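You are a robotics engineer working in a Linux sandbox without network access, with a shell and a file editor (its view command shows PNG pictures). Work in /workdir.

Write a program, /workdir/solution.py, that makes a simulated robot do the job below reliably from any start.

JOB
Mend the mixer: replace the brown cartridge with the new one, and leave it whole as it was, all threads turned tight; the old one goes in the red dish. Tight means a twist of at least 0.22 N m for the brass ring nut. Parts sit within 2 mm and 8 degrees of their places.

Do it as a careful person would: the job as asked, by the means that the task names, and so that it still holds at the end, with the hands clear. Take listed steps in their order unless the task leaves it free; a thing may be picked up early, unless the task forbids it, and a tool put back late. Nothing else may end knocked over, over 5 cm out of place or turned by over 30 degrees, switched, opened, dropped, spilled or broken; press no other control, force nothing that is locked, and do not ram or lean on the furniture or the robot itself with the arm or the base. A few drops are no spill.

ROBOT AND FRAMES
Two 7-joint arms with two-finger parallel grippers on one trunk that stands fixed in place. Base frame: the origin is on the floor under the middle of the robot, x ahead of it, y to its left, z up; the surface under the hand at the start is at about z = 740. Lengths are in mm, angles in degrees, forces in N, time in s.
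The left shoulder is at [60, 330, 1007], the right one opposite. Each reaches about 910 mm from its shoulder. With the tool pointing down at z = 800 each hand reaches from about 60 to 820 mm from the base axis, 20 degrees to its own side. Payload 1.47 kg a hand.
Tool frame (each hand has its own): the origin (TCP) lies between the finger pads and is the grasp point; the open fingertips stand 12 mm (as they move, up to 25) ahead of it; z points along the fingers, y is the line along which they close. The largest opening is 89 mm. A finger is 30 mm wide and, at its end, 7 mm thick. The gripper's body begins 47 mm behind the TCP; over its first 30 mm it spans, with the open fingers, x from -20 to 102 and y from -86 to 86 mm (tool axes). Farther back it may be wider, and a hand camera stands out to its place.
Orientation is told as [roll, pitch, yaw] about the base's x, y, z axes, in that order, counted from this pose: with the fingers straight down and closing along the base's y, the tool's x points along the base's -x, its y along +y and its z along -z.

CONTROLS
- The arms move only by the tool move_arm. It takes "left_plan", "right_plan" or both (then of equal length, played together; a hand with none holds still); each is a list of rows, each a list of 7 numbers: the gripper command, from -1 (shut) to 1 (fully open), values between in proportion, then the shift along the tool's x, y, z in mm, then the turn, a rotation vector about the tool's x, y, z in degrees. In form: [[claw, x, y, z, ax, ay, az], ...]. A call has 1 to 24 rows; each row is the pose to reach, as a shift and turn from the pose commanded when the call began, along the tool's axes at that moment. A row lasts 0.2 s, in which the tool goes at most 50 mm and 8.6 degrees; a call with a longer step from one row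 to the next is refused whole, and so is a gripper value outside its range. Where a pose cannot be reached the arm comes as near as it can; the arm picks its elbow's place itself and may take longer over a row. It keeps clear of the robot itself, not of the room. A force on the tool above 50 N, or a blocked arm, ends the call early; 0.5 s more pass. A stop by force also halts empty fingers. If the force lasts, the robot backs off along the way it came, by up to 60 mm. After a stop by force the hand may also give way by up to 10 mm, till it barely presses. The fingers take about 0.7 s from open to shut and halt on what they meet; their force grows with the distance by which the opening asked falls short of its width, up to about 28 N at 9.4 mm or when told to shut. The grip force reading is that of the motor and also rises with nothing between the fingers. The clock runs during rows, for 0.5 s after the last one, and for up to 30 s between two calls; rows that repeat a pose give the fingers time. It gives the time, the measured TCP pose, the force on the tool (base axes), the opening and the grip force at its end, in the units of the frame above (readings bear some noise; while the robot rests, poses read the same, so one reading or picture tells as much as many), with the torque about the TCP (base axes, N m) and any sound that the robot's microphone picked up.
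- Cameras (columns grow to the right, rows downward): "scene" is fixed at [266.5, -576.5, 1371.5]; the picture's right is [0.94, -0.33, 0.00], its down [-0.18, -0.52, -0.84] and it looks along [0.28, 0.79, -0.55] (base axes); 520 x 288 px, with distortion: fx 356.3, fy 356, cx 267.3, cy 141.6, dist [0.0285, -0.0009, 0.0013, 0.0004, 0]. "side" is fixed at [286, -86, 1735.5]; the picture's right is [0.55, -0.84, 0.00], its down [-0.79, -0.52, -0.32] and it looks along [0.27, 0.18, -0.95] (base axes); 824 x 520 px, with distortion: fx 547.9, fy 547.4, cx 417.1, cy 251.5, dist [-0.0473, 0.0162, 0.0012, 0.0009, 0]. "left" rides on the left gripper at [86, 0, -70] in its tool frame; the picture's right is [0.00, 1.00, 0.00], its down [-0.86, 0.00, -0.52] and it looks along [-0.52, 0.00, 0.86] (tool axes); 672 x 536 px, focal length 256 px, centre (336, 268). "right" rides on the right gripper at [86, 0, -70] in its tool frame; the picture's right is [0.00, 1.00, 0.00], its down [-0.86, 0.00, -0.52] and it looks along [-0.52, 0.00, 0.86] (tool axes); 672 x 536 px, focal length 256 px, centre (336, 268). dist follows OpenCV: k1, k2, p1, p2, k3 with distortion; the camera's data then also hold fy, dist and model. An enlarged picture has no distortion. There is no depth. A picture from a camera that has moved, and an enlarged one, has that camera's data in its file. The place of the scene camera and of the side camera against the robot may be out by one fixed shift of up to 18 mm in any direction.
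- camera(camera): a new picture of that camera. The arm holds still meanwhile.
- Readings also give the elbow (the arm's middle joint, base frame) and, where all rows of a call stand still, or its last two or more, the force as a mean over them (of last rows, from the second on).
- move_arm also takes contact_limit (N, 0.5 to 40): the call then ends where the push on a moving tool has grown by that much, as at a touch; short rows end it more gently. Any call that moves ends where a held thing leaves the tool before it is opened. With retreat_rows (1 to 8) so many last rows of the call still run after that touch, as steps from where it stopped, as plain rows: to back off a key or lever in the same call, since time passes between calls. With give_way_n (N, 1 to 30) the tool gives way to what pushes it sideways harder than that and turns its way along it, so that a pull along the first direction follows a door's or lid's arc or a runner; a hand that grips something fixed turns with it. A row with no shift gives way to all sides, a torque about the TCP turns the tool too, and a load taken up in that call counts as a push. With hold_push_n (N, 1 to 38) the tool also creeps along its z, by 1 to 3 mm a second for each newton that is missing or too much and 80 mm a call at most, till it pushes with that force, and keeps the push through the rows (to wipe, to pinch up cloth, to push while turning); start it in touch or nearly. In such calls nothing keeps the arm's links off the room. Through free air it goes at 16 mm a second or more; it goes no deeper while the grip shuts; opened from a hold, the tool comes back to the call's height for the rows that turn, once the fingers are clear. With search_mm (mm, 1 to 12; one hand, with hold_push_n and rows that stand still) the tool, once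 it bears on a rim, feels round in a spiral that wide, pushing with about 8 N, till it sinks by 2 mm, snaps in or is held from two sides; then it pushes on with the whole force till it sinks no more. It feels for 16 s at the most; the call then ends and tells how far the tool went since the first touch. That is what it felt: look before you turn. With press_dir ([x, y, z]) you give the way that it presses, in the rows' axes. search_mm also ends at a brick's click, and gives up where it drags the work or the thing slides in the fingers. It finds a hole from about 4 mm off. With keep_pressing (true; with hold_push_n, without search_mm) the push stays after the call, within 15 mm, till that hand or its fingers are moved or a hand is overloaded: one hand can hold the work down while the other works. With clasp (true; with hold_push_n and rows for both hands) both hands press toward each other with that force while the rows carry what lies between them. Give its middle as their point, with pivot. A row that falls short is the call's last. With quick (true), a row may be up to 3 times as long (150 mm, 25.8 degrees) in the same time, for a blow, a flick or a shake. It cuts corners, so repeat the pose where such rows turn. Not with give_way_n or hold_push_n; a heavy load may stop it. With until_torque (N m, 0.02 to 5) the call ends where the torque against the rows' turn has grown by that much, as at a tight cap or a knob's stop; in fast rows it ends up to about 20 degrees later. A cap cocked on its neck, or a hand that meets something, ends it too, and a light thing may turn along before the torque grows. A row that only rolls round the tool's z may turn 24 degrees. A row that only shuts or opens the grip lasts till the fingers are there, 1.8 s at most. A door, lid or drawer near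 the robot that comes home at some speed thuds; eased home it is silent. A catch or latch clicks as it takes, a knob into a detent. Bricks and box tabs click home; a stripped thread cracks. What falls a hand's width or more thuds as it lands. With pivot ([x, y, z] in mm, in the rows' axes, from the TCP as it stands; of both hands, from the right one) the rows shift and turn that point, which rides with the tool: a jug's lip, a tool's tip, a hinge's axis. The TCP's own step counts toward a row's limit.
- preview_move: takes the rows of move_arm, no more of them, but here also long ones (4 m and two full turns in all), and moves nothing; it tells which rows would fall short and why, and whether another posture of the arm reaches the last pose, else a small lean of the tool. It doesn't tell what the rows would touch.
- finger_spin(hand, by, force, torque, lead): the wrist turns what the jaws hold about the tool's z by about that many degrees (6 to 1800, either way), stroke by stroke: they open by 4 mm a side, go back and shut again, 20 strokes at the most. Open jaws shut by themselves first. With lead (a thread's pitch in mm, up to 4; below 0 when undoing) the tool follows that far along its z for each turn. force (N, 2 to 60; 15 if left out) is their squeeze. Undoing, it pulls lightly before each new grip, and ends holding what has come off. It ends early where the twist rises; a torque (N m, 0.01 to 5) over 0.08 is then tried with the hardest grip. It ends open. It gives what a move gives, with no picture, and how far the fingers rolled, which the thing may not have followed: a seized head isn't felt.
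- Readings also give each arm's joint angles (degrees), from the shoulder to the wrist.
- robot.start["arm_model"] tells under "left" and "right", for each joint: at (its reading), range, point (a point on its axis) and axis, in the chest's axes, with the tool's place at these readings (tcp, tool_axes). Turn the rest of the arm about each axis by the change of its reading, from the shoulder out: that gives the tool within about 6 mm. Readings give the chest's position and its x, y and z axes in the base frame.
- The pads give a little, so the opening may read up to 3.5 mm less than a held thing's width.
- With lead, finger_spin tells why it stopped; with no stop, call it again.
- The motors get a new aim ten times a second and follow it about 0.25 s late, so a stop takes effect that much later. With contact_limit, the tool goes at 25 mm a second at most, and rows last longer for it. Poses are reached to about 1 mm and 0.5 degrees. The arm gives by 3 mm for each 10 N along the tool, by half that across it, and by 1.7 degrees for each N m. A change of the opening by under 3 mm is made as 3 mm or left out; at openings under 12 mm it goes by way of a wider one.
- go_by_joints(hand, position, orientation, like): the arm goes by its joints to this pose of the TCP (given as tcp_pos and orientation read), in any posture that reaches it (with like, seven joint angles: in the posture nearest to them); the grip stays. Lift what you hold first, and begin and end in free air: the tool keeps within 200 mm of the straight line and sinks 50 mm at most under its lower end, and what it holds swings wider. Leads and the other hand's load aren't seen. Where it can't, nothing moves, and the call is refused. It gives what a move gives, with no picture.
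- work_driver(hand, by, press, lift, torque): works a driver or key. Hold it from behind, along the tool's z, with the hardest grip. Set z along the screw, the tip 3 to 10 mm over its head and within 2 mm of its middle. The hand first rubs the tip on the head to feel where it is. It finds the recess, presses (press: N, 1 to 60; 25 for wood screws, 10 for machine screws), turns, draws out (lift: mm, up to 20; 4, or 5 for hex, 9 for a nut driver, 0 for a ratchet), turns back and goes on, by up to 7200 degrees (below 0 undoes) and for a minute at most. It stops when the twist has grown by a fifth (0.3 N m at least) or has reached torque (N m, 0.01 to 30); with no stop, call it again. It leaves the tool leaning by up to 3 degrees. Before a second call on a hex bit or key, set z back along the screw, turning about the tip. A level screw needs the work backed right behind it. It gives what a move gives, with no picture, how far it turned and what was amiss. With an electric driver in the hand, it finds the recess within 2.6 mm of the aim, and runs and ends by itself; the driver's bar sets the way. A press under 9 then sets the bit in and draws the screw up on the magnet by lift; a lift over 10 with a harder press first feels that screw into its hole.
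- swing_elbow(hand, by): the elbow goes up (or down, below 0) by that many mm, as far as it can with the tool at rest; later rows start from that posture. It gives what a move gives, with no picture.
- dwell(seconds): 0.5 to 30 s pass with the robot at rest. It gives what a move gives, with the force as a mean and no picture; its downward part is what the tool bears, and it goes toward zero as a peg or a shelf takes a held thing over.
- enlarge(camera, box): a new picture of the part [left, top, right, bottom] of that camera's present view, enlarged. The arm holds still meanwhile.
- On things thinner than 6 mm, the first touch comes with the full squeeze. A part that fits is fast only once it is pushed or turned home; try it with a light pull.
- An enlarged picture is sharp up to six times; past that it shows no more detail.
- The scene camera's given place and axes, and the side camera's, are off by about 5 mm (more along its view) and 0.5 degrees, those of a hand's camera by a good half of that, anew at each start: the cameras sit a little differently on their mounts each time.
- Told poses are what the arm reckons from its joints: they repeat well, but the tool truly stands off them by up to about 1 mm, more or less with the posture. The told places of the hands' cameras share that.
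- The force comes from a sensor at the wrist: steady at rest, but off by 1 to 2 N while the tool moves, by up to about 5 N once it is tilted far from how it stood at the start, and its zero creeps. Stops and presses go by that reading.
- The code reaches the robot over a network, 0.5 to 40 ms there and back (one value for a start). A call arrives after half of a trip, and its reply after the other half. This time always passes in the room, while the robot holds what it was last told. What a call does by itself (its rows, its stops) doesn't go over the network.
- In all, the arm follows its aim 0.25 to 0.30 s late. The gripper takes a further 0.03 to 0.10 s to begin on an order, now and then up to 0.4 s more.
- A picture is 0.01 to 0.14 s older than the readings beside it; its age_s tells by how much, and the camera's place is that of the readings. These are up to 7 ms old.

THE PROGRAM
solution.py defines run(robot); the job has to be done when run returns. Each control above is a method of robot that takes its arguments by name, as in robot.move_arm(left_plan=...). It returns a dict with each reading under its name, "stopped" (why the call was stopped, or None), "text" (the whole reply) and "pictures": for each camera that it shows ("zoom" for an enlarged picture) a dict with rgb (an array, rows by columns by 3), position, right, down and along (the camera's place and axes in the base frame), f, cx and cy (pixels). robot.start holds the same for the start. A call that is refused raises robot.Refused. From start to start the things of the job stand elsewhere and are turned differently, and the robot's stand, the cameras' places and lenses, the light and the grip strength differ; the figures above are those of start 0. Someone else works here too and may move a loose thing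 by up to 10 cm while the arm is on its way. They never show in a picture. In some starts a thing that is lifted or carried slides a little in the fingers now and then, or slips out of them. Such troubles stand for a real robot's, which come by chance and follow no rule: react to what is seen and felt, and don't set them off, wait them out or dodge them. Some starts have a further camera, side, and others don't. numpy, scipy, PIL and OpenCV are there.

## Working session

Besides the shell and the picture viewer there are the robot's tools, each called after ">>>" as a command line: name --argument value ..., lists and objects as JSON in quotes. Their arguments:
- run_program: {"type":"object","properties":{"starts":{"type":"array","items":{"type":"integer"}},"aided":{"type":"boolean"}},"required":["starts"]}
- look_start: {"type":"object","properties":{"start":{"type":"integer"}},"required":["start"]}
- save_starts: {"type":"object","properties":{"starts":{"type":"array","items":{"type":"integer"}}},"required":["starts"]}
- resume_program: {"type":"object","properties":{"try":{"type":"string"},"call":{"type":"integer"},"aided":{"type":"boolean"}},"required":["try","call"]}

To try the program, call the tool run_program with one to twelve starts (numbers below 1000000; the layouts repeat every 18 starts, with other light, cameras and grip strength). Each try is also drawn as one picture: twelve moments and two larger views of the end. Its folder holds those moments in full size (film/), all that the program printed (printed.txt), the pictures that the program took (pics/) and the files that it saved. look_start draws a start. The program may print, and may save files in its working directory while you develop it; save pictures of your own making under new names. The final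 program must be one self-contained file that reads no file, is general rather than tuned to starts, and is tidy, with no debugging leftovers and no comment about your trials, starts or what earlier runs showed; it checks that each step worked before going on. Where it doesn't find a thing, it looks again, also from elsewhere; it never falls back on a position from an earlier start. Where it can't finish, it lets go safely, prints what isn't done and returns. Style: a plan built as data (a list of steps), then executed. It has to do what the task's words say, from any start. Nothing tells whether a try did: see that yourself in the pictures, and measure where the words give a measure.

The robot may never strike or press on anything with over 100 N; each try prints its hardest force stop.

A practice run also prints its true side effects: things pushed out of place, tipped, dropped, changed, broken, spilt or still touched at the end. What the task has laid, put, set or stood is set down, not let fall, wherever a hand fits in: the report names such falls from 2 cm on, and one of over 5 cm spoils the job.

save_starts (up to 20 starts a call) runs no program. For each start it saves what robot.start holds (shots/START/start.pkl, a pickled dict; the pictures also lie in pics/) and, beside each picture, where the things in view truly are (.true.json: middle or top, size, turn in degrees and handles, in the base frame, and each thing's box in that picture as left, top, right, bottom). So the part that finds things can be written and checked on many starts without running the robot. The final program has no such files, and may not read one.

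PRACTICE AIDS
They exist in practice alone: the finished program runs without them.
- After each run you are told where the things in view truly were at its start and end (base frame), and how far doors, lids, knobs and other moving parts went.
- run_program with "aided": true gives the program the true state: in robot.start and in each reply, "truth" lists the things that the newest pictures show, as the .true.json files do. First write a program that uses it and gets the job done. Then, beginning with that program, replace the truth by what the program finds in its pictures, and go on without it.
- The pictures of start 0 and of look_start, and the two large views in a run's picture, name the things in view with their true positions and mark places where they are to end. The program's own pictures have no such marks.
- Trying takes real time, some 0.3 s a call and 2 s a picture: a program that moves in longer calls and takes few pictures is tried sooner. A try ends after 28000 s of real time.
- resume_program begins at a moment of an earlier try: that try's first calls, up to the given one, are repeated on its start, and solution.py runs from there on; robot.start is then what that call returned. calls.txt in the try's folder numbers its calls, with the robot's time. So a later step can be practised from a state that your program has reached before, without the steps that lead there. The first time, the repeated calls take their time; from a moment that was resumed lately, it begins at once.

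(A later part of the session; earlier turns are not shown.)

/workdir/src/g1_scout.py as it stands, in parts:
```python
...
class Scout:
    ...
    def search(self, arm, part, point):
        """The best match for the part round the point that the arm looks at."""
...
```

View /workdir/runs/026_start69/film.png

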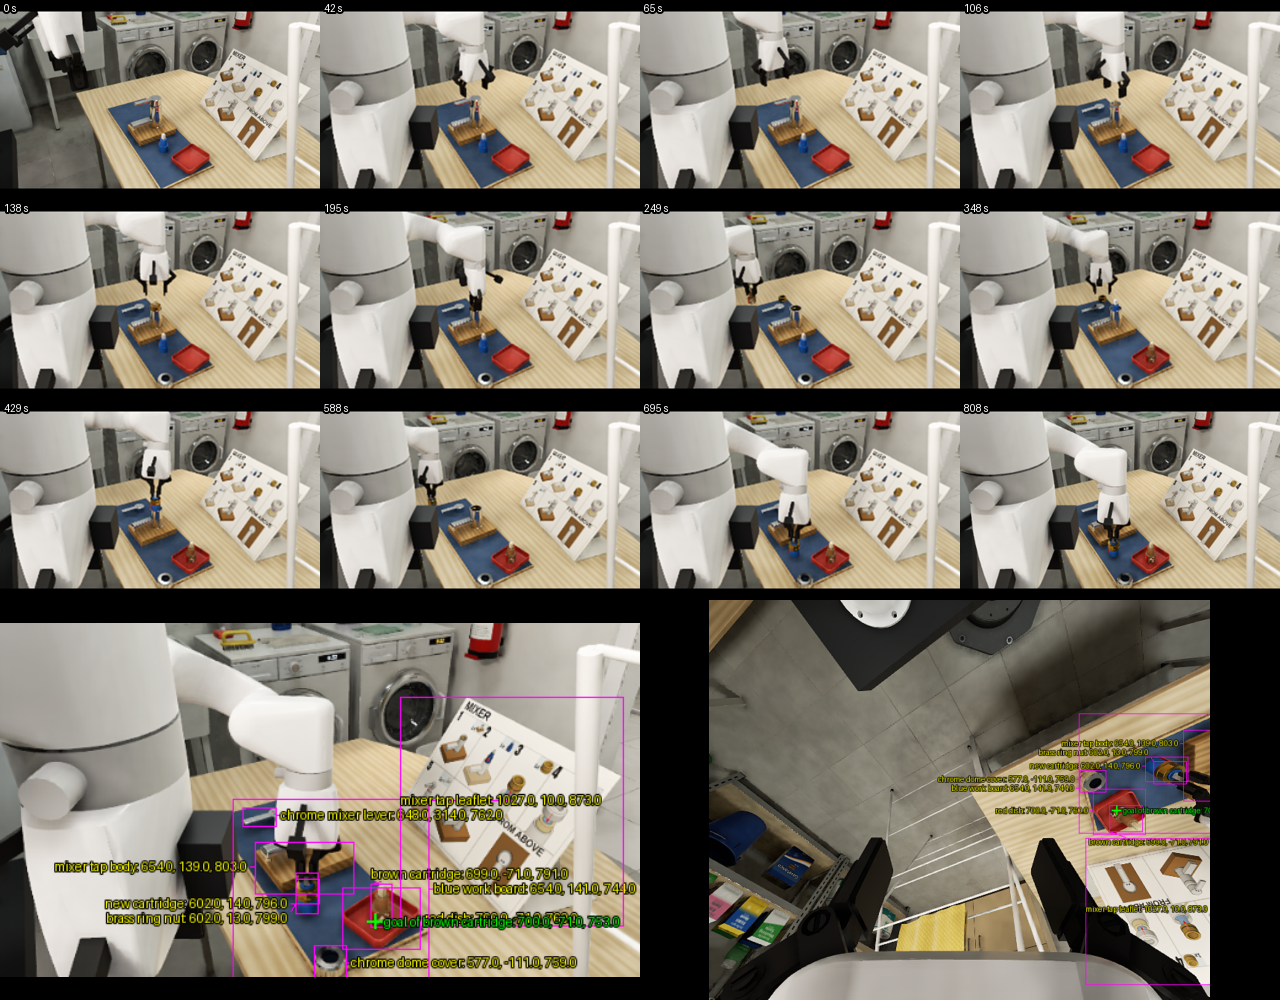

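```bash
cd /workdir; sed -n '107,165p;280,420p' runs/026_start69/trace.txt | cut -c1-230
```

```text
  62  130.4 carry_out(unscrew the ring nut)
  62  130.4   locate(ring nut)
  62  130.4   locate(ring nut)
  62  130.4   parking(ring nut) -> list288
  62  130.4   choose(ring nut, list288) -> Move(21 left hold P[0.0, 0.0, 35.0, 60.0, 180.0] -> P[580.4, 389.6, 748.9, 180.0, 0.0])
  62  130.4   pick(ring nut, Move(21 left hold P[0.0, 0.0, 35.0, 60.0, 180.0] -> P[580.4, 389.6, 748.9, 180.0, 0.0]))
  62  130.4     inspect_tap()
  63  134.5       travel(left, T[677.1, 141.4, 940.0, 8.0, 0.0, 0.0], 89.00) -> None at T[678.0, 142.1, 939.8, 8.2, 0.2, 0.0] w 88.8 F [-0.2, 0.2, 0.1] tw 0.02 poppop
  64  134.5       find_flat(BLOCK, P[677.1, 141.4, 857.0, -179.5, 0.0], 12, 6) -> (0.93, P[677.7, 140.8, 857.0, -179.7, 0.0])
  65  134.5       find_on_tap(ring nut, P[677.7, 140.8, 857.0, -179.7, 0.0]) -> (0.79, P[678.2, 141.6, 848.1, -179.8, 0.0])
  65  134.5     = inspect_tap -> 
  66  138.3     travel(left, T[678.2, 141.6, 938.6, 60.2, -0.0, 0.0], 60.60) -> None at T[679.1, 142.2, 938.3, 60.1, 0.3, 0.0] w 60.9 F [-0.4, 0.2, 0.1] tw 0.01 poppop
  66  138.3     settle(left, T[678.2, 141.6, 938.6, 60.2, -0.0, 0.0], 1.20) -> None at T[679.1, 142.2, 938.3, 60.1, 0.3, 0.0] w 60.9 F [-0.4, 0.2, 0.1] tw 0.01 poppop
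  67  141.3     touch(left, T[678.2, 141.6, 883.1, 60.2, -0.0, 0.0], 5, 5) -> False at T[678.7, 141.8, 882.0, 60.1, 0.3, 0.0] w 60.9 F [-0.1, 0.0, -0.2] tw -0.01 poppop
  70  143.6     settle(left, T[678.2, 141.6, 883.1, 60.2, -0.0, 0.0]) -> None at T[678.9, 141.9, 883.2, 60.5, 0.3, 0.0] w 60.9 F [0.2, 0.2, -0.3] tw 0.01 poppop
  71  145.0     grip(left, 0) -> None at T[678.3, 142.2, 883.1, 60.5, 0.3, 0.3] w 38.4 F [-3.8, 1.4, 0.7] tw 0.01 poppop
  71  145.0     unscrew(ring nut)
  72  146.2       grip(left, 52.60) -> None at T[678.6, 142.1, 883.5, 60.6, 0.3, 0.2] w 52.8 F [-0.7, 0.2, -0.3] tw 0.00 poppop
  75  149.2       settle(left, T[678.2, 141.6, 884.0, 0.2, 0.0, 0.0]) -> None at T[678.0, 141.8, 883.4, -0.1, -0.1, -0.3] w 52.8 F [-0.4, 0.0, -0.1] tw 0.01 poppop
  76  150.6       grip(left, 0) -> None at T[678.0, 141.1, 883.9, -0.1, -0.3, 0.0] w 38.1 F [0.1, -0.9, -0.2] tw 0.01 poppop
  76  150.6       regrip_nut(ring nut, 30) -> 0.01 at T[678.0, 141.1, 883.9, -0.1, -0.3, 0.0] w 38.1 F [0.1, -0.9, -0.2] tw 0.01 poppop
  77  152.1       turn_nut(ring nut, 20, 5) -> None at T[677.9, 141.3, 883.9, 20.2, -0.3, -0.0] w 38.1 F [0.3, 0.5, 0.0] tw 0.04 poppop
  79  157.4       turn_nut(ring nut, 280, 14) -> None at T[677.8, 141.0, 884.4, -60.1, -0.2, -0.1] w 38.1 F [-3.3, -1.0, 1.1] tw 0.00 poppop
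  80  158.6       grip(left, 52.60) -> None at T[678.2, 141.5, 884.7, -60.1, -0.2, -0.1] w 52.5 F [0.1, 0.3, -0.1] tw -0.01 poppop
  86  166.2       settle(left, T[678.2, 141.6, 884.0, 0.2, 0.0, 0.0]) -> None at T[678.5, 141.5, 884.1, 0.3, -0.6, -0.1] w 52.8 F [-0.4, -0.2, 0.2] tw 0.01 poppop
  87  167.3       grip(left, 0) -> None at T[678.3, 141.2, 883.8, 0.2, -0.5, -0.2] w 38.1 F [-0.1, -0.9, 0.0] tw 0.00 poppop
  87  167.3       regrip_nut(ring nut, 30) -> 0.01 at T[678.3, 141.2, 883.8, 0.2, -0.5, -0.2] w 38.1 F [-0.1, -0.9, 0.0] tw 0.00 poppop
  88  168.9       turn_nut(ring nut, 20, 5) -> None at T[678.3, 141.4, 883.9, 20.2, -0.3, -0.1] w 38.1 F [0.0, 0.0, 0.5] tw -0.01 poppop
  90  174.2       turn_nut(ring nut, 280, 14) -> None at T[677.9, 140.9, 884.4, -59.9, -0.2, -0.1] w 38.4 F [-1.2, -1.5, -1.7] tw 0.00 poppop
  91  175.4       grip(left, 52.60) -> None at T[678.1, 141.5, 885.0, -59.8, -0.2, 0.1] w 52.5 F [0.0, -0.1, 0.0] tw 0.02 poppop
  96  181.9       settle(left, T[678.2, 141.6, 884.0, 0.1, 0.0, 0.0]) -> None at T[678.0, 142.0, 883.9, -0.1, -0.1, 0.3] w 52.5 F [-0.4, 0.4, 0.1] tw 0.02 poppop
  97  183.1       grip(left, 0) -> None at T[677.6, 141.1, 884.1, -0.2, -0.1, 0.2] w 38.1 F [0.2, -1.1, 0.0] tw 0.00 poppop
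  97  183.1       regrip_nut(ring nut, 30) -> 0.02 at T[677.6, 141.1, 884.1, -0.2, -0.1, 0.2] w 38.1 F [0.2, -1.1, 0.0] tw 0.00 poppop
  98  184.7       turn_nut(ring nut, 20, 5) -> None at T[677.7, 141.1, 884.1, 19.7, -0.1, 0.3] w 38.1 F [-2.0, -2.1, 0.4] tw -0.03 poppop
 100  190.0       turn_nut(ring nut, 280, 14) -> None at T[677.7, 141.3, 884.5, -60.2, 0.0, 0.1] w 38.1 F [-0.5, -1.2, 0.0] tw 0.02 poppop
 103  192.7       grip(left, 52.60) -> None at T[677.9, 141.7, 884.8, -60.3, 0.0, 0.1] w 52.5 F [-0.3, 0.3, 0.0] tw 0.02 poppop
 107  198.4       settle(left, T[678.2, 141.6, 884.2, 0.1, 0.0, 0.0]) -> None at T[678.5, 141.8, 884.2, -0.2, 0.0, 0.3] w 52.5 F [-0.2, 0.1, 0.2] tw 0.01 poppop
 108  199.8       grip(left, 0) -> None at T[678.5, 141.0, 884.5, -0.2, -0.1, 0.2] w 38.4 F [3.4, -1.7, 0.4] tw 0.02 poppop
 108  199.8       regrip_nut(ring nut, 30) -> 0.01 at T[678.5, 141.0, 884.5, -0.2, -0.1, 0.2] w 38.4 F [3.4, -1.7, 0.4] tw 0.02 poppop
 109  201.3       turn_nut(ring nut, 20, 5) -> None at T[678.5, 141.3, 884.5, 19.7, -0.1, 0.3] w 38.4 F [2.8, -1.5, -0.1] tw -0.01 poppop
 111  206.7       turn_nut(ring nut, 280, 14) -> None at T[678.1, 141.1, 884.9, -60.3, 0.2, 0.3] w 38.4 F [-0.5, -1.1, -0.2] tw 0.01 poppop
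 112  207.4     lift(left, ring nut, 51.50)
 113  210.6       touch(left, T[678.2, 141.6, 940.4, -59.9, 0.0, 0.0], 7, 4) -> False at T[678.3, 141.1, 940.9, -60.4, 0.2, 0.3] w 38.4 F [-0.3, 0.3, -0.6] tw 0.01 poppop
 114  210.6       find_in_hand(P[678.0, 140.7, 909.5, -60.0, 0.0]) -> (0.79, P[678.5, 140.7, 908.1, -60.8, 0.6])
 114  210.6       look_in_hand(left) -> True hold T[-0.4, -0.3, 32.8, 0.4, 0.2, 0.9]
 114  210.6     = lift -> True
 114  210.6   = pick -> True
 114  210.6   put(left)
 114  210.6     parking(ring nut) -> list288
 115  215.8     HEARD thud
 115  215.8     STOP stopped in row 17 (left hand): the held thing left the tool; the commanded pose is now the measured one
 116  216.8     grip(left, 0) -> None at T[730.8, 389.4, 817.8, -59.7, 0.4, 1.0] w 0.0 F [-0.2, 0.1, -0.3] tw 0.01 poppopthud
 116  216.8     !! travel: Trouble('the ring nut slipped out of the fingers')
 116  216.8   !! put: Trouble('the ring nut slipped out of the fingers')
 116  216.8   locate(ring nut)
 118  226.6     travel(left, T[731.3, 389.3, 959.0, 35.1, 0.0, 0.0], 89.00) -> None at T[731.1, 388.6, 958.8, 35.2, -0.2, -0.2] w 88.8 F [-0.1, 0.3, 0.3] tw 0.01 poppopthud
 119  226.6     candidates(ring nut, 0, [731.3, 389.3, 769.0]) -> list3
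 120  226.6     find_part(ring nut, P[731.3, 391.3, 749.0, -179.7, 0.0]) -> (0.87, P[732.1, 392.5, 748.9, -179.5, 0.0])
 120  226.6 carry_out(put the old cartridge in the dish)
 187  341.1 carry_out(screw the ring nut tight)
 187  341.1   locate(ring nut)
 187  341.1   inspect_tap()
 188  343.1     travel(left, T[678.7, 140.8, 940.0, 8.0, 0.0, 0.0], 89.00) -> None at T[678.5, 140.4, 939.6, 7.9, -0.2, 0.0] w 88.8 F [-0.3, -0.1, -0.2] tw 0.00 poppopthud
 189  343.1     find_flat(BLOCK, P[678.7, 140.8, 857.0, -179.8, 0.0], 12, 6) -> (0.94, P[678.2, 140.8, 857.0, -179.7, 0.0])
 190  343.1     find_on_tap(new cartridge, P[678.2, 140.8, 857.0, -179.7, 0.0]) -> (0.78, P[678.5, 140.8, 819.0, -179.6, 0.0])
 190  343.1   = inspect_tap -> 
 190  343.1   locate(ring nut)
 190  343.1   choose(ring nut, list1) -> Move(5 left hold P[0.0, 0.0, 31.5, 60.0, 180.0] -> P[678.5, 140.8, 853.5, -179.7, 0.0])
 190  343.1   pick(ring nut, Move(5 left hold P[0.0, 0.0, 31.5, 60.0, 180.0] -> P[678.5, 140.8, 853.5, -179.7, 0.0]))
 191  347.5     travel(left, T[732.1, 392.5, 810.4, 60.5, 0.0, 0.0], 60.60) -> None at T[733.7, 392.6, 810.6, 60.1, -0.1, 0.1] w 60.9 F [0.2, 0.3, 0.0] tw 0.01 poppopthud
 192  347.5     find_part(ring nut, P[732.1, 392.5, 748.9, -179.5, 0.0]) -> (0.97, P[731.8, 392.0, 748.7, -179.4, 0.0])
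 193  348.8     settle(left, T[731.8, 392.0, 810.2, 60.6, 0.0, 0.0], 1.20) -> None at T[731.6, 391.8, 810.3, 60.6, -0.1, 0.1] w 60.9 F [-0.1, 0.2, 0.3] tw 0.01 poppopthud
 194  350.5     touch(left, T[731.8, 392.0, 780.2, 60.6, 0.0, 0.0], 5, 5) -> False at T[731.6, 391.6, 780.4, 60.6, -0.1, 0.1] w 60.9 F [-0.2, 0.4, 0.1] tw 0.01 poppopthud
 195  350.5     find_part(ring nut, P[731.8, 392.0, 748.7, -179.4, 0.0]) -> (0.96, P[731.8, 391.9, 748.7, -179.3, 0.0])
 195  350.5     settle(left, T[731.8, 391.9, 780.2, 60.7, 0.0, 0.0]) -> None at T[731.6, 391.6, 780.4, 60.6, -0.1, 0.1] w 60.9 F [-0.2, 0.4, 0.1] tw 0.01 poppopthud
 196  352.2     grip(left, 0) -> None at T[731.7, 391.9, 780.2, 60.6, -0.1, -0.3] w 38.4 F [-0.3, 0.2, 0.2] tw 0.00 poppopthud
 196  352.2     lift(left, ring nut, 35.00)
 197  354.6       touch(left, T[731.8, 392.0, 815.2, 60.6, 0.0, 0.0], 7, 4) -> False at T[731.3, 392.2, 815.2, 60.6, -0.1, -0.3] w 38.1 F [-0.1, 0.1, -0.5] tw 0.00 poppopthud
 198  354.6       find_in_hand(P[731.4, 392.2, 783.7, -179.3, 0.0]) -> (0.87, P[731.1, 392.2, 770.7, -179.0, 0.7])
 198  354.6       look_in_hand(left) -> True hold T[0.3, -0.2, 44.5, -120.4, -0.2, -1.0]
 198  354.6     = lift -> True
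 198  354.6   = pick -> True
 198  354.6   insert(left)
 199  359.7     travel(left, T[678.1, 141.1, 953.5, 59.9, -0.2, -1.0]) -> None at T[678.0, 140.4, 953.7, 60.1, -0.3, -1.3] w 38.1 F [-0.4, 0.5, -0.7] tw 0.02 poppopthud
 200  359.7     find_in_hand(P[678.6, 140.1, 909.2, -179.5, 0.3]) -> (0.84, P[679.3, 141.3, 907.9, -179.8, 0.1])
 200  359.7     look_in_hand(left) -> True hold T[1.3, 1.0, 45.8, -120.1, -0.3, -1.2]
 201  359.7     find_flat(BLOCK, P[678.5, 140.8, 857.0, -179.7, 0.0], 100, 15) -> (0.86, P[678.0, 140.0, 857.0, -179.8, 0.0])
 202  361.9     settle(left, T[677.2, 139.8, 954.8, 60.2, -0.3, -1.2], 1.20) -> None at T[677.5, 139.6, 955.1, 60.2, -0.3, -1.3] w 38.1 F [0.0, 0.0, -0.6] tw 0.01 poppopthud
 203  364.1     touch(left, T[677.2, 139.8, 923.8, 60.2, -0.3, -1.2], 5, 4) -> False at T[677.5, 140.5, 923.8, 60.2, -0.2, -1.1] w 38.1 F [-0.2, 0.2, -0.6] tw 0.02 poppopthud
 207  367.3     settle(left, T[677.2, 139.8, 923.8, 60.2, -0.3, -1.2], 0.50) -> None at T[677.0, 139.6, 923.4, 60.1, -0.8, -1.1] w 38.1 F [0.0, 0.7, -0.7] tw -0.01 poppopthud
 208  370.4     touch(left, T[677.2, 139.8, 888.3, 60.2, -0.3, -1.2], 3, 2.50) -> True at T[678.0, 141.3, 903.8, 60.3, -0.9, -1.4] w 13.5 F [-2.4, 2.2, 7.5] tw 0.04 poppopthud
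 209  371.3     grip(left, 0) -> None at T[678.0, 141.2, 903.8, 60.3, -0.9, -1.3] w 13.5 F [-2.6, 2.3, 7.6] tw 0.02 poppopthud
 210  372.4     touch(left, T[678.0, 141.3, 888.3, 60.3, -0.9, -1.4], 3, 2.50) -> True at T[677.8, 141.1, 904.0, 60.2, -0.9, -1.1] w 13.5 F [-0.3, 1.8, 0.5] tw 0.01 poppopthud
 211  373.4     grip(left, 0) -> None at T[677.2, 141.0, 904.1, 60.3, -1.0, -1.1] w 13.5 F [0.6, 3.3, 0.6] tw 0.01 poppopthud
 211  373.4     lower(left, T[677.2, 139.8, 899.3, 60.2, -0.3, -1.2], 2.20) -> 4.84 at T[677.2, 141.0, 904.1, 60.3, -1.0, -1.1] w 13.5 F [0.6, 3.3, 0.6] tw 0.01 poppopthud
 212  374.9     touch(left, T[677.8, 141.1, 923.8, 60.2, -0.9, -1.1], 7, 3) -> True at T[676.8, 140.3, 910.3, 60.3, -0.7, -1.2] w 13.2 F [-0.3, 2.1, 2.1] tw 0.08 poppopthud
 213  374.9     find_in_hand(P[678.2, 141.6, 864.5, -179.6, 0.4]) -> (0.48, P[677.7, 139.8, 856.4, -173.8, 29.7]) cpu 2.9
 213  374.9     look_in_hand(left) -> True hold T[-15.2, -22.0, 46.8, -130.1, 29.0, -2.8] cpu 2.9
 214  378.8     grip(left, 0) -> None at T[676.9, 140.5, 909.1, 60.3, -0.7, -1.2] w 13.2 F [0.5, 1.4, 0.8] tw 0.08 poppopthud
 218  384.1     settle(left, T[693.5, 163.0, 924.8, 50.2, 29.0, -2.8], 0.50) -> None at T[693.8, 162.9, 923.8, 50.3, 29.1, -3.0] w 14.1 F [-1.0, 1.1, -1.6] tw 0.09 poppopthud
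 219  385.4     touch(left, T[693.5, 163.0, 889.3, 50.2, 29.0, -2.8], 3, 2.50) -> True at T[693.9, 162.9, 922.3, 50.4, 29.1, -3.0] w 14.1 F [-0.6, 0.3, 0.0] tw 0.10 poppopthud
 220  386.4     grip(left, 0) -> None at T[693.9, 163.0, 922.3, 50.4, 29.2, -3.0] w 14.1 F [-0.7, 0.1, 0.3] tw 0.09 poppopthud
 221  387.5     touch(left, T[693.9, 162.9, 889.3, 50.4, 29.1, -3.0], 3, 2.50) -> True at T[693.8, 163.0, 922.2, 50.4, 29.1, -3.0] w 14.1 F [-0.7, 0.1, 0.5] tw 0.12 poppopthud
 222  388.4     grip(left, 0) -> None at T[693.8, 162.9, 922.3, 50.4, 29.1, -3.0] w 14.1 F [-0.9, 0.0, 0.3] tw 0.10 poppopthud
 222  388.4     lower(left, T[693.5, 163.0, 900.3, 50.2, 29.0, -2.8], 2.20) -> 22.01 at T[693.8, 162.9, 922.3, 50.4, 29.1, -3.0] w 14.1 F [-0.9, 0.0, 0.3] tw 0.10 poppopthud
 223  389.2     touch(left, T[693.8, 163.0, 924.8, 50.4, 29.1, -3.0], 7, 3) -> False at T[693.7, 162.7, 924.2, 50.4, 29.0, -2.9] w 14.1 F [-1.0, 0.5, -1.3] tw 0.07 poppopthud
 224  389.2     find_in_hand(P[678.7, 140.5, 877.4, -179.5, 0.1]) -> (0.58, P[683.4, 146.7, 870.1, 178.8, 16.1]) cpu 3.8
 224  389.2     look_in_hand(left) -> True hold T[-1.3, -3.2, 57.2, -129.0, 13.0, -1.6] cpu 3.8
 225  394.0     grip(left, 0) -> None at T[693.6, 162.5, 924.7, 50.4, 29.0, -2.9] w 14.1 F [-1.1, 0.8, -1.2] tw 0.08 poppopthud
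 229  397.6     settle(left, T[680.3, 144.0, 935.2, 51.3, 13.0, -1.6], 0.50) -> None at T[680.6, 144.3, 934.4, 51.4, 13.4, -1.3] w 14.1 F [-0.6, 0.2, -0.9] tw 0.04 poppopthud
 230  399.1     touch(left, T[680.3, 144.0, 899.7, 51.3, 13.0, -1.6], 3, 2.50) -> True at T[680.3, 143.6, 929.9, 51.3, 13.2, -1.7] w 14.1 F [-0.7, -0.4, -0.5] tw 0.05 poppopthud
 231  400.2     grip(left, 0) -> None at T[680.5, 143.9, 929.8, 51.3, 13.4, -1.7] w 14.1 F [-1.3, -1.2, -1.4] tw 0.05 poppopthud
 232  401.4     touch(left, T[680.3, 143.6, 899.7, 51.3, 13.2, -1.7], 3, 2.50) -> True at T[680.8, 144.0, 928.7, 51.4, 13.1, -1.8] w 14.1 F [0.3, -0.2, -0.3] tw 0.12 poppopthud
 233  402.4     grip(left, 0) -> None at T[680.7, 143.9, 928.8, 51.4, 13.0, -1.7] w 14.1 F [0.4, 0.3, -0.3] tw 0.10 poppopthud
 234  403.5     touch(left, T[680.8, 144.0, 899.7, 51.4, 13.1, -1.8], 3, 2.50) -> True at T[680.5, 143.9, 928.6, 51.6, 13.1, -1.8] w 14.1 F [-0.4, 0.1, 0.4] tw 0.11 poppopthud
 235  404.4     grip(left, 0) -> None at T[680.7, 143.8, 928.7, 51.4, 13.1, -1.5] w 14.1 F [1.1, -0.6, -0.2] tw 0.12 poppopthud
 235  404.4     lower(left, T[679.7, 144.0, 910.7, 51.3, 13.0, -1.6], 2.20) -> 17.96 at T[680.7, 143.8, 928.7, 51.4, 13.1, -1.5] w 14.1 F [1.1, -0.6, -0.2] tw 0.12 poppopthud
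 236  405.6     touch(left, T[680.5, 143.9, 935.2, 51.6, 13.1, -1.8], 7, 3) -> False at T[680.6, 144.1, 935.2, 51.3, 13.2, -1.3] w 14.1 F [-0.3, 0.3, -1.1] tw 0.01 poppopthud
 237  405.6     find_in_hand(P[678.9, 140.9, 878.0, -179.8, 0.4]) -> (0.57, P[679.2, 141.3, 877.7, 179.1, 1.2])
 237  405.6     look_in_hand(left) -> True hold T[-2.4, -3.3, 57.4, -127.7, 14.2, -0.8]
 238  407.2     grip(left, 0) -> None at T[680.7, 144.1, 935.1, 51.4, 13.2, -1.3] w 14.1 F [-0.2, 0.3, -1.1] tw 0.01 poppopthud
 242  410.3     settle(left, T[680.4, 144.8, 935.4, 55.1, 14.2, -0.8], 0.50) -> None at T[680.0, 144.6, 935.9, 55.2, 14.0, -0.7] w 13.5 F [0.3, 0.2, -1.4] tw 0.03 poppopthud
 243  412.4     touch(left, T[680.4, 144.8, 899.9, 55.1, 14.2, -0.8], 3, 2.50) -> True at T[680.3, 144.4, 920.9, 55.2, 14.3, -1.4] w 13.5 F [1.2, -0.7, -3.2] tw 0.09 poppopthud
 244  413.4     grip(left, 0) -> None at T[680.3, 144.3, 922.4, 55.2, 14.3, -1.1] w 14.1 F [1.8, -1.0, -2.4] tw 0.07 poppopthud
 245  414.6     touch(left, T[680.3, 144.4, 899.9, 55.2, 14.3, -1.4], 3, 2.50) -> True at T[680.4, 144.2, 920.2, 55.3, 14.3, -1.1] w 14.1 F [0.3, -0.5, -3.3] tw 0.07 poppopthud
 246  415.5     grip(left, 0) -> None at T[680.4, 144.1, 921.4, 55.3, 14.3, -1.0] w 14.1 F [1.4, -0.5, -1.2] tw 0.08 poppopthud
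 247  416.8     touch(left, T[680.4, 144.2, 899.9, 55.3, 14.3, -1.1], 3, 2.50) -> True at T[680.7, 144.3, 917.9, 55.4, 14.3, -0.8] w 14.1 F [1.2, -0.8, -3.2] tw 0.07 poppopthud
 248  417.8     grip(left, 0) -> None at T[680.3, 144.2, 918.8, 55.4, 14.3, -0.9] w 14.1 F [1.9, -1.3, -3.6] tw 0.10 poppopthud
 249  418.9     touch(left, T[680.7, 144.3, 899.9, 55.4, 14.3, -0.8], 3, 2.50) -> True at T[680.3, 144.4, 918.4, 55.4, 14.3, -1.0] w 14.1 F [0.4, 0.0, -0.4] tw 0.07 poppopthud
 250  419.9     grip(left, 0) -> None at T[680.1, 144.5, 918.5, 55.4, 14.3, -1.2] w 14.1 F [1.9, -0.6, -2.2] tw 0.11 poppopthud
 250  419.9     lower(left, T[680.9, 144.2, 910.9, 52.6, 14.2, -0.8], 2.20) -> 7.56 at T[680.1, 144.5, 918.5, 55.4, 14.3, -1.2] w 14.1 F [1.9, -0.6, -2.2] tw 0.11 poppopthud
 251  421.6     touch(left, T[680.3, 144.4, 935.4, 55.4, 14.3, -1.0], 7, 3) -> False at T[679.7, 144.6, 935.6, 55.4, 14.3, -1.0] w 14.1 F [-0.3, 0.2, -1.3] tw 0.02 poppopthud
 252  421.6     find_in_hand(P[677.6, 141.0, 878.2, -176.8, 0.2]) -> (0.60, P[678.6, 141.3, 878.4, -177.1, 2.0])
 252  421.6     look_in_hand(left) -> True hold T[-3.2, -3.1, 57.1, -127.0, 15.4, 0.7]
 253  423.2     grip(left, 0) -> None at T[679.7, 144.5, 935.6, 55.4, 14.3, -1.0] w 14.1 F [-0.3, 0.2, -1.4] tw 0.01 poppopthud
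 254  424.0     settle(left, T[681.5, 143.3, 935.1, 50.8, 15.4, 0.7], 0.50) -> None at T[681.4, 143.1, 935.5, 50.6, 15.2, 1.0] w 13.5 F [-0.2, 0.0, -1.1] tw 0.03 poppopthud
 255  425.3     touch(left, T[681.5, 143.3, 899.6, 50.8, 15.4, 0.7], 3, 2.50) -> True at T[681.7, 142.8, 933.1, 50.7, 15.3, 0.8] w 13.5 F [1.2, -1.1, 0.2] tw 0.05 poppopthud
 256  426.3     grip(left, 0) -> None at T[681.7, 142.9, 933.1, 50.7, 15.3, 0.8] w 13.5 F [1.2, -1.4, 0.2] tw 0.05 poppopthud
 257  427.4     touch(left, T[681.7, 142.8, 899.6, 50.7, 15.3, 0.8], 3, 2.50) -> True at T[682.0, 142.8, 933.0, 50.7, 15.3, 0.9] w 13.5 F [0.9, -0.8, 0.2] tw 0.04 poppopthud
 258  428.4     grip(left, 0) -> None at T[681.7, 142.8, 933.1, 50.7, 15.3, 0.8] w 13.5 F [1.3, -1.5, 0.1] tw 0.04 poppopthud
 258  428.4     lower(left, T[681.7, 144.0, 910.6, 53.3, 15.4, 0.7], 2.20) -> 22.51 at T[681.7, 142.8, 933.1, 50.7, 15.3, 0.8] w 13.5 F [1.3, -1.5, 0.1] tw 0.04 poppopthud
 259  429.2     touch(left, T[682.0, 142.8, 935.1, 50.7, 15.3, 0.9], 7, 3) -> False at T[681.9, 144.0, 934.9, 50.7, 15.2, 1.0] w 13.5 F [-0.2, 0.0, -0.4] tw 0.06 poppopthud
 260  429.2     find_in_hand(P[678.5, 141.4, 877.8, 177.7, 0.3]) -> (0.63, P[679.5, 141.9, 878.6, 172.6, 1.8])
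 260  429.2     look_in_hand(left) -> True hold T[-3.6, -3.4, 56.2, -121.7, 16.9, 1.8]
 261  430.9     grip(left, 0) -> None at T[682.3, 143.4, 934.7, 50.7, 15.2, 0.9] w 10.5 F [0.4, 0.0, -1.5] tw 0.05 poppopthud
 263  432.4     settle(left, T[682.7, 144.2, 934.2, 58.6, 16.9, 1.8], 0.50) -> None at T[682.8, 144.6, 934.5, 58.8, 16.9, 1.4] w 10.5 F [2.6, -0.9, -0.6] tw 0.08 poppopthud
 264  433.5     touch(left, T[682.7, 144.2, 898.7, 58.6, 16.9, 1.8], 3, 2.50) -> True at T[682.8, 144.0, 932.6, 58.9, 17.0, 1.6] w 10.5 F [2.1, -1.0, -0.9] tw 0.05 poppopthud
 265  434.5     grip(left, 0) -> None at T[682.4, 144.3, 932.7, 58.9, 17.0, 1.4] w 10.5 F [3.1, -1.5, -0.8] tw 0.06 poppopthud
 266  435.5     touch(left, T[682.8, 144.0, 898.7, 58.9, 17.0, 1.6], 3, 2.50) -> True at T[682.7, 144.2, 932.7, 58.9, 17.0, 1.7] w 10.5 F [1.6, -1.3, -0.4] tw 0.07 poppopthud
 267  436.5     grip(left, 0) -> None at T[682.4, 144.4, 932.8, 58.9, 17.0, 1.4] w 10.5 F [2.7, -1.6, -0.6] tw 0.09 poppopthud
 267  436.5     lower(left, T[682.1, 144.2, 909.7, 58.6, 16.9, 1.8], 2.20) -> 23.08 at T[682.4, 144.4, 932.8, 58.9, 17.0, 1.4] w 10.5 F [2.7, -1.6, -0.6] tw 0.09 poppopthud
 268  437.3     touch(left, T[682.7, 144.2, 934.2, 58.9, 17.0, 1.7], 7, 3) -> False at T[682.7, 144.2, 933.7, 58.9, 17.0, 1.6] w 10.5 F [2.0, -1.8, -2.6] tw 0.06 poppopthud
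 269  437.3     find_in_hand(P[679.2, 140.6, 877.5, -179.3, 0.2]) -> (0.68, P[677.5, 136.6, 872.5, -173.5, 10.7])
 269  437.3     look_in_hand(left) -> True hold T[0.9, 2.3, 61.8, -128.0, 6.3, 1.8]
 270  439.0     grip(left, 0) -> None at T[682.7, 144.2, 933.8, 58.9, 17.0, 1.6] w 10.5 F [1.8, -1.6, -2.1] tw 0.07 poppopthud
 274  442.2     settle(left, T[677.3, 139.1, 939.8, 54.8, 6.3, 1.8], 0.50) -> None at T[678.0, 139.5, 940.4, 54.9, 6.1, 1.9] w 10.5 F [1.4, -4.5, 0.0] tw 0.02 poppopthud
 275  443.4     touch(left, T[677.3, 139.1, 904.3, 54.8, 6.3, 1.8], 3, 2.50) -> True at T[678.1, 139.0, 938.7, 54.8, 6.1, 1.6] w 10.5 F [0.5, -1.3, -1.5] tw 0.02 poppopthud
 276  444.4     grip(left, 0) -> None at T[678.2, 139.2, 938.9, 54.8, 6.2, 1.5] w 10.5 F [0.2, -1.6, -1.8] tw 0.03 poppopthud
 277  445.5     touch(left, T[678.1, 139.0, 904.3, 54.8, 6.1, 1.6], 3, 2.50) -> True at T[678.9, 138.9, 939.0, 54.8, 6.1, 1.6] w 10.5 F [0.3, -1.2, -0.4] tw 0.00 poppopthud
 278  446.5     grip(left, 0) -> None at T[678.6, 138.9, 938.9, 54.8, 6.1, 1.4] w 10.5 F [1.5, -1.6, -0.5] tw -0.01 poppopthud
 278  446.5     lower(left, T[677.5, 138.6, 915.3, 52.3, 6.3, 1.8], 2.20) -> 23.58 at T[678.6, 138.9, 938.9, 54.8, 6.1, 1.4] w 10.5 F [1.5, -1.6, -0.5] tw -0.01 poppopthud
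 279  447.2     touch(left, T[678.9, 138.9, 939.8, 54.8, 6.1, 1.6], 7, 3) -> False at T[678.2, 138.8, 939.1, 54.8, 6.1, 1.4] w 10.5 F [1.7, -1.7, -1.4] tw -0.01 poppopthud
 280  447.2     find_in_hand(P[679.4, 141.0, 877.3, -177.1, 0.4]) -> (0.66, P[679.8, 140.7, 879.6, -176.8, 3.5])
 280  447.2     look_in_hand(left) -> True hold T[-1.3, -0.3, 59.5, -128.3, 9.4, 2.4]
 281  448.9     grip(left, 0) -> None at T[678.1, 138.8, 939.3, 54.8, 6.1, 1.4] w 10.5 F [1.6, -1.7, -1.2] tw 0.00 poppopthud
 284  451.5     settle(left, T[679.5, 140.5, 937.5, 49.5, 9.4, 2.4], 0.50) -> None at T[679.7, 140.5, 937.8, 49.6, 9.4, 2.4] w 10.5 F [2.9, -3.0, 0.5] tw 0.03 poppopthud
 285  453.0     touch(left, T[679.5, 140.5, 902.0, 49.5, 9.4, 2.4], 3, 2.50) -> True at T[679.5, 140.7, 933.3, 49.6, 9.5, 2.4] w 10.5 F [1.9, -2.2, -0.7] tw 0.03 poppopthud
 286  453.9     grip(left, 0) -> None at T[679.5, 140.8, 933.4, 49.5, 9.6, 2.4] w 10.5 F [3.4, -2.9, -1.8] tw 0.02 poppopthud
 287  455.0     touch(left, T[679.5, 140.7, 902.0, 49.6, 9.5, 2.4], 3, 2.50) -> True at T[679.8, 140.9, 933.3, 49.6, 9.7, 2.5] w 10.5 F [1.7, -1.6, -0.2] tw 0.02 poppopthud
 288  456.0     grip(left, 0) -> None at T[679.4, 141.1, 933.4, 49.5, 9.6, 2.3] w 10.5 F [3.6, -2.4, -1.6] tw 0.02 poppopthud
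 288  456.0     lower(left, T[679.8, 141.1, 913.0, 52.0, 9.4, 2.4], 2.20) -> 20.35 at T[679.4, 141.1, 933.4, 49.5, 9.6, 2.3] w 10.5 F [3.6, -2.4, -1.6] tw 0.02 poppopthud
 289  457.0     touch(left, T[679.8, 140.9, 937.5, 49.6, 9.7, 2.5], 7, 3) -> False at T[679.5, 141.2, 937.9, 49.5, 9.6, 2.3] w 10.5 F [2.9, -2.5, -1.1] tw 0.01 poppopthud
 290  457.0     find_in_hand(P[678.2, 140.8, 878.4, 177.8, 0.2]) -> (0.63, P[679.5, 141.6, 880.7, 176.8, 4.5])
 290  457.0     look_in_hand(left) -> True hold T[-3.2, -2.8, 57.0, -127.2, 14.0, 3.0]
 291  458.6     grip(left, 0) -> None at T[679.5, 141.2, 937.9, 49.5, 9.7, 2.3] w 10.5 F [2.8, -2.5, -1.1] tw 0.01 poppopthud
 295  461.9     settle(left, T[682.9, 143.6, 935.0, 53.1, 14.0, 3.0], 0.50) -> None at T[682.4, 143.2, 934.6, 53.5, 13.9, 3.1] w 10.5 F [2.8, -0.3, -2.1] tw 0.04 poppopthud
 296  463.1     touch(left, T[682.9, 143.6, 899.5, 53.1, 14.0, 3.0], 3, 2.50) -> True at T[682.4, 142.6, 932.9, 53.5, 14.1, 3.1] w 10.5 F [1.9, -1.1, -0.6] tw 0.06 poppopthud
 297  464.1     grip(left, 0) -> None at T[682.4, 142.6, 932.9, 53.5, 14.1, 3.1] w 10.5 F [1.9, -1.1, -0.6] tw 0.06 poppopthud
 298  465.2     touch(left, T[682.4, 142.6, 899.5, 53.5, 14.1, 3.1], 3, 2.50) -> True at T[681.9, 142.8, 933.0, 53.4, 13.9, 2.5] w 10.5 F [1.9, -1.1, -0.7] tw 0.05 poppopthud
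 299  466.1     grip(left, 0) -> None at T[682.4, 142.4, 932.8, 53.1, 13.9, 3.0] w 10.5 F [2.4, -1.9, -0.7] tw 0.06 poppopthud
 299  466.1     lower(left, T[681.7, 143.6, 910.5, 53.1, 14.0, 3.0], 2.20) -> 22.29 at T[682.4, 142.4, 932.8, 53.1, 13.9, 3.0] w 10.5 F [2.4, -1.9, -0.7] tw 0.06 poppopthud
 300  466.9     touch(left, T[681.9, 142.8, 935.0, 53.4, 13.9, 2.5], 7, 3) -> False at T[682.3, 142.5, 933.2, 53.1, 13.9, 2.9] w 10.5 F [3.1, -2.1, -2.6] tw 0.06 poppopthud
 301  466.9     find_in_hand(P[679.2, 139.8, 876.2, -179.7, 0.2]) -> (0.67, P[678.1, 139.2, 873.3, 179.7, 4.0])
 301  466.9     look_in_hand(left) -> True hold T[-1.0, -0.5, 60.2, -126.9, 10.0, 2.0]
 302  468.6     grip(left, 0) -> None at T[682.4, 142.7, 933.9, 53.1, 13.9, 2.9] w 10.5 F [3.0, -2.0, -1.9] tw 0.06 poppopthud
 305  470.9     settle(left, T[678.8, 142.5, 938.2, 55.9, 10.0, 2.0], 0.50) -> None at T[679.1, 142.8, 938.2, 55.8, 10.2, 2.0] w 10.5 F [2.8, -2.5, -0.3] tw 0.05 poppopthud
 306  472.3     touch(left, T[678.8, 142.5, 902.7, 55.9, 10.0, 2.0], 3, 2.50) -> True at T[679.6, 142.6, 933.6, 55.8, 10.3, 2.0] w 10.5 F [2.8, -1.9, -0.6] tw 0.03 poppopthud
 307  473.3     grip(left, 0) -> None at T[679.1, 142.4, 933.7, 55.7, 10.0, 1.8] w 10.5 F [2.7, -2.9, -1.5] tw 0.05 poppopthud
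 308  474.4     touch(left, T[679.6, 142.6, 902.7, 55.8, 10.3, 2.0], 3, 2.50) -> True at T[679.5, 142.4, 933.6, 55.7, 10.1, 1.8] w 10.5 F [2.2, -1.8, -0.5] tw 0.03 poppopthud
 309  475.3     grip(left, 0) -> None at T[679.3, 142.1, 933.6, 55.7, 9.8, 2.0] w 10.5 F [2.5, -3.2, -1.5] tw 0.05 poppopthud
 309  475.3     lower(left, T[679.4, 141.4, 913.7, 53.4, 10.0, 2.0], 2.20) -> 19.93 at T[679.3, 142.1, 933.6, 55.7, 9.8, 2.0] w 10.5 F [2.5, -3.2, -1.5] tw 0.05 poppopthud
 310  476.3     touch(left, T[679.5, 142.4, 938.2, 55.7, 10.1, 1.8], 7, 3) -> False at T[678.9, 142.4, 937.4, 55.7, 9.8, 2.0] w 10.5 F [3.3, -3.3, -2.3] tw 0.03 poppopthud
 311  476.3     find_in_hand(P[678.1, 142.0, 877.2, -177.4, 0.2]) -> (0.58, P[678.4, 141.5, 881.2, -175.8, 2.8])
 311  476.3     look_in_hand(left) -> True hold T[-2.9, -2.4, 56.1, -128.4, 12.5, 2.9]
 312  478.0     grip(left, 0) -> None at T[678.8, 142.6, 937.8, 55.7, 9.8, 2.0] w 10.5 F [3.2, -3.2, -2.1] tw 0.04 poppopthud
 316  481.1     settle(left, T[680.9, 142.1, 934.1, 49.4, 12.5, 2.9], 0.50) -> None at T[680.5, 142.4, 933.6, 49.3, 12.3, 2.9] w 10.5 F [4.3, -0.8, -2.2] tw 0.04 poppopthud
 317  482.2     touch(left, T[680.9, 142.1, 898.6, 49.4, 12.5, 2.9], 3, 2.50) -> True at T[680.7, 142.0, 933.2, 49.3, 12.6, 3.0] w 10.5 F [3.0, -1.7, -0.6] tw 0.05 poppopthud
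 318  483.2     grip(left, 0) -> None at T[680.3, 141.9, 933.4, 49.3, 12.4, 2.8] w 10.5 F [3.5, -1.4, -1.2] tw 0.03 poppopthud
 318  483.2     lower(left, T[681.3, 143.3, 909.6, 51.9, 12.5, 2.9], 2.20) -> 23.82 at T[680.3, 141.9, 933.4, 49.3, 12.4, 2.8] w 10.5 F [3.5, -1.4, -1.2] tw 0.03 poppopthud
 319  483.9     touch(left, T[680.7, 142.0, 934.1, 49.3, 12.6, 3.0], 7, 3) -> False at T[680.2, 141.9, 933.5, 49.3, 12.4, 2.8] w 10.5 F [3.7, -1.5, -2.4] tw 0.02 poppopthud
```

```bash
cd /workdir; cat > t40.py <<'E'
import glob,re,numpy as np
for f in sorted(glob.glob('runs/0[12]*_start*/trace.txt')):
    L=open(f).read().split('\n');name=None
    for l in L:
        m=re.search(r' lift\((\w+), ([a-z ]+),',l)
        if m: name=m.group(2)
        m=re.search(r'find_in_hand\([PT]\[([^\]]*)\]\) -> \(([\d.]+), [PT]\[([^\]]*)\]',l)
        if m:
            a=np.array(eval(m.group(1)));b=np.array(eval(m.group(3)))
            d=b[:3]-a[:3]
            if (np.linalg.norm(d)>4 or float(m.group(2))<.5) and '026_start69' not in f: print(f.split('/')[1],l.split()[0],name,m.group(2),d.round(1),a[3:],b[3:])
E
python t40.py
```

```text
014_start32 37 new cartridge 0.53 [ 6.4  2.  -9. ] [20.   0.2] [-8.9  6.5]
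014_start32 40 new cartridge 0.75 [-4.2 -0.8  6.5] [19.9  0.4] [49.7  7.3]
015_start21 132 ring nut 0.79 [ 0.5  0.3 -4.8] [20.2  0.2] [21.7  1.2]
016_start23 152 new cartridge 0.78 [-0.3 -0.7 -5. ] [-179.5    0.3] [178.4   0.6]
016_start24 209 new cartridge 0.62 [ -0.4  -2.  -19.2] [66.4  0.2] [66.2  1.5]
016_start24 291 ring nut 0.76 [ 0.8  1.3 -4. ] [-180.     0.3] [179.4   3.9]
016_start29 35 new cartridge 0.36 [-0.5 -1.2  0.7] [158.4   0.5] [115.1   3.7]
016_start29 37 new cartridge 0.41 [ 4.  -1.8 -7.9] [180.    0.3] [-178.8    7.7]
016_start29 127 ring nut 0.78 [ 0.3 -0.6 -5.2] [-59.8   0.1] [-60.1   0.4]
016_start29 274 dome 0.75 [-0.1  0.3 -5.6] [180.   0.] [-179.9    1.4]
016_start35 363 dome 0.51 [2.5 3.9 5.6] [1.793e+02 1.000e-01] [179.3   1.4]
016_start35 370 dome 0.41 [-2.1 -3.5 -5.3] [179.3   1.1] [179.3   0.8]
018_start24 147 old cartridge 0.76 [  0.8   0.1 -14.7] [-1.792e+02  1.000e-01] [-165.7    1.4]
018_start24 151 old cartridge 0.79 [ 0.7  0.1 -4. ] [-129.6    0.2] [-128.2    0.4]
018_start35 84 new cartridge 0.69 [ 3.6  1.7 -0.5] [-159.9    0.3] [-160.2    6.1]
022_start9 161 dome 0.61 [-2.3 -7.  -1.3] [159.9   0.3] [160.   25.2]
022_start9 163 dome 0.56 [ 4.4 11.1 -1.6] [160.   25.2] [160.  33.]
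023_start44 59 new cartridge 0.49 [-0.9 -0.1 -0.2] [60.3 90. ] [59.6 91.9]
023_start45 127 ring nut 0.79 [ 0.9 -1.4 -4.9] [-59.8   0.3] [-58.3   0.8]
023_start48 199 new cartridge 0.81 [-0.7 -1.1 -4.2] [1.796e+02 1.000e-01] [-178.     1.1]
024_start49 263 dome 0.71 [-0.7 -0.4 -4.1] [-180.     0.2] [-180.     0.5]
024_start50 33 new cartridge 0.79 [ 3.3 -1.3 -2.1] [-67.6   0. ] [-69.    0.9]
024_start55 69 dome 0.71 [-0.7  0.  -7.9] [-1.8e+02  1.0e-01] [-180.     1.2]
024_start56 51 dome 0.78 [ 0.4  0.  -9. ] [-180.     0.2] [180.    0.6]
024_start57 35 new cartridge 0.76 [ 2.7 -1.   5.7] [160.2   0.4] [135.6   3.7]
024_start57 171 old cartridge 0.42 [-2.6 -6.  15. ] [1.796e+02 1.000e-01] [-161.     4.5]
024_start57 173 old cartridge 0.38 [-0.8 -1.2  4.6] [-176.7    0. ] [-157.2    2.2]
024_start59 51 dome 0.77 [-0.7 -0.3 -6.1] [179.9   0.2] [179.9   0.7]
024_start59 127 old cartridge 0.76 [  1.1   0.6 -18.7] [179.6   0.6] [-179.7    8.5]
024_start59 154 new cartridge 0.74 [ 0.6 -0.8 -4.9] [-1.799e+02  1.000e-01] [178.2   0.9]
025_start67 106 dome 0.74 [ 1.3  0.8 -5.7] [1.8e+02 1.0e-01] [180.    0.3]
025_start67 307 dome 0.72 [-0.2 -0.1 -7.1] [179.7   0.3] [179.7   0.5]
025_start68 202 ring nut 0.76 [ 2.1  1.2 -6.9] [1.797e+02 1.000e-01] [178.7   2.6]
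025_start69 140 old cartridge 0.79 [ -0.7   2.5 -12.3] [-178.7    0. ] [177.2   0.6]
025_start71 246 ring nut 0.75 [ 1.2  0.6 -4.7] [-179.8    0.3] [-179.9    2.4]
025_start72 47 dome 0.76 [-0.2 -0.1 -6.1] [-179.7    0.2] [-179.7    0.8]
025_start72 100 ring nut 0.81 [ 0.4 -0.6 -5.9] [-60.    0.5] [-59.2   0.5]
025_start72 120 old cartridge 0.72 [ 0.3 -0.2 -6.7] [1.798e+02 1.000e-01] [-177.7    0.5]
025_start72 142 new cartridge 0.76 [-0.1 -0.2 -4.2] [1.799e+02 1.000e-01] [-178.5    0.2]
025_start73 38 new cartridge 0.75 [ 3.3 -0.6 -4.3] [29.2  0.1] [30.4  0.6]
025_start73 162 old cartridge 0.74 [ 1.7 -1.  -4.9] [179.3   0. ] [-179.2    0.4]
026_start66 148 old cartridge 0.76 [  0.8   0.6 -10.6] [1.795e+02 1.000e-01] [-178.7    0.6]
026_start66 320 dome 0.81 [ 0.   0.  -5.4] [179.5   0.2] [179.5   0.5]
026_start78 133 ring nut 0.78 [ 0.2 -0.2 -5.7] [-59.9   0.2] [-59.2   1.1]
026_start78 209 ring nut 0.80 [ 0.7  0.4 -5.1] [179.6   0.2] [179.6   1.7]
026_start80 157 ring nut 0.81 [-0.5 -0.4 -6.2] [-1.601e+02  1.000e-01] [-159.8    0.9]
026_start81 212 ring nut 0.84 [-0.3  0.5 -9.4] [-178.5    0. ] [-178.4    0.4]
026_start82 129 old cartridge 0.78 [ -1.1   0.5 -17.3] [-1.795e+02  1.000e-01] [-166.     0.5]
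026_start82 188 ring nut 0.85 [0.4 0.9 4.6] [179.9   0.2] [-179.1    1.9]
026_start83 128 ring nut 0.79 [-0.1  0.  -6.7] [-60.    0.4] [-60.   1.]
```

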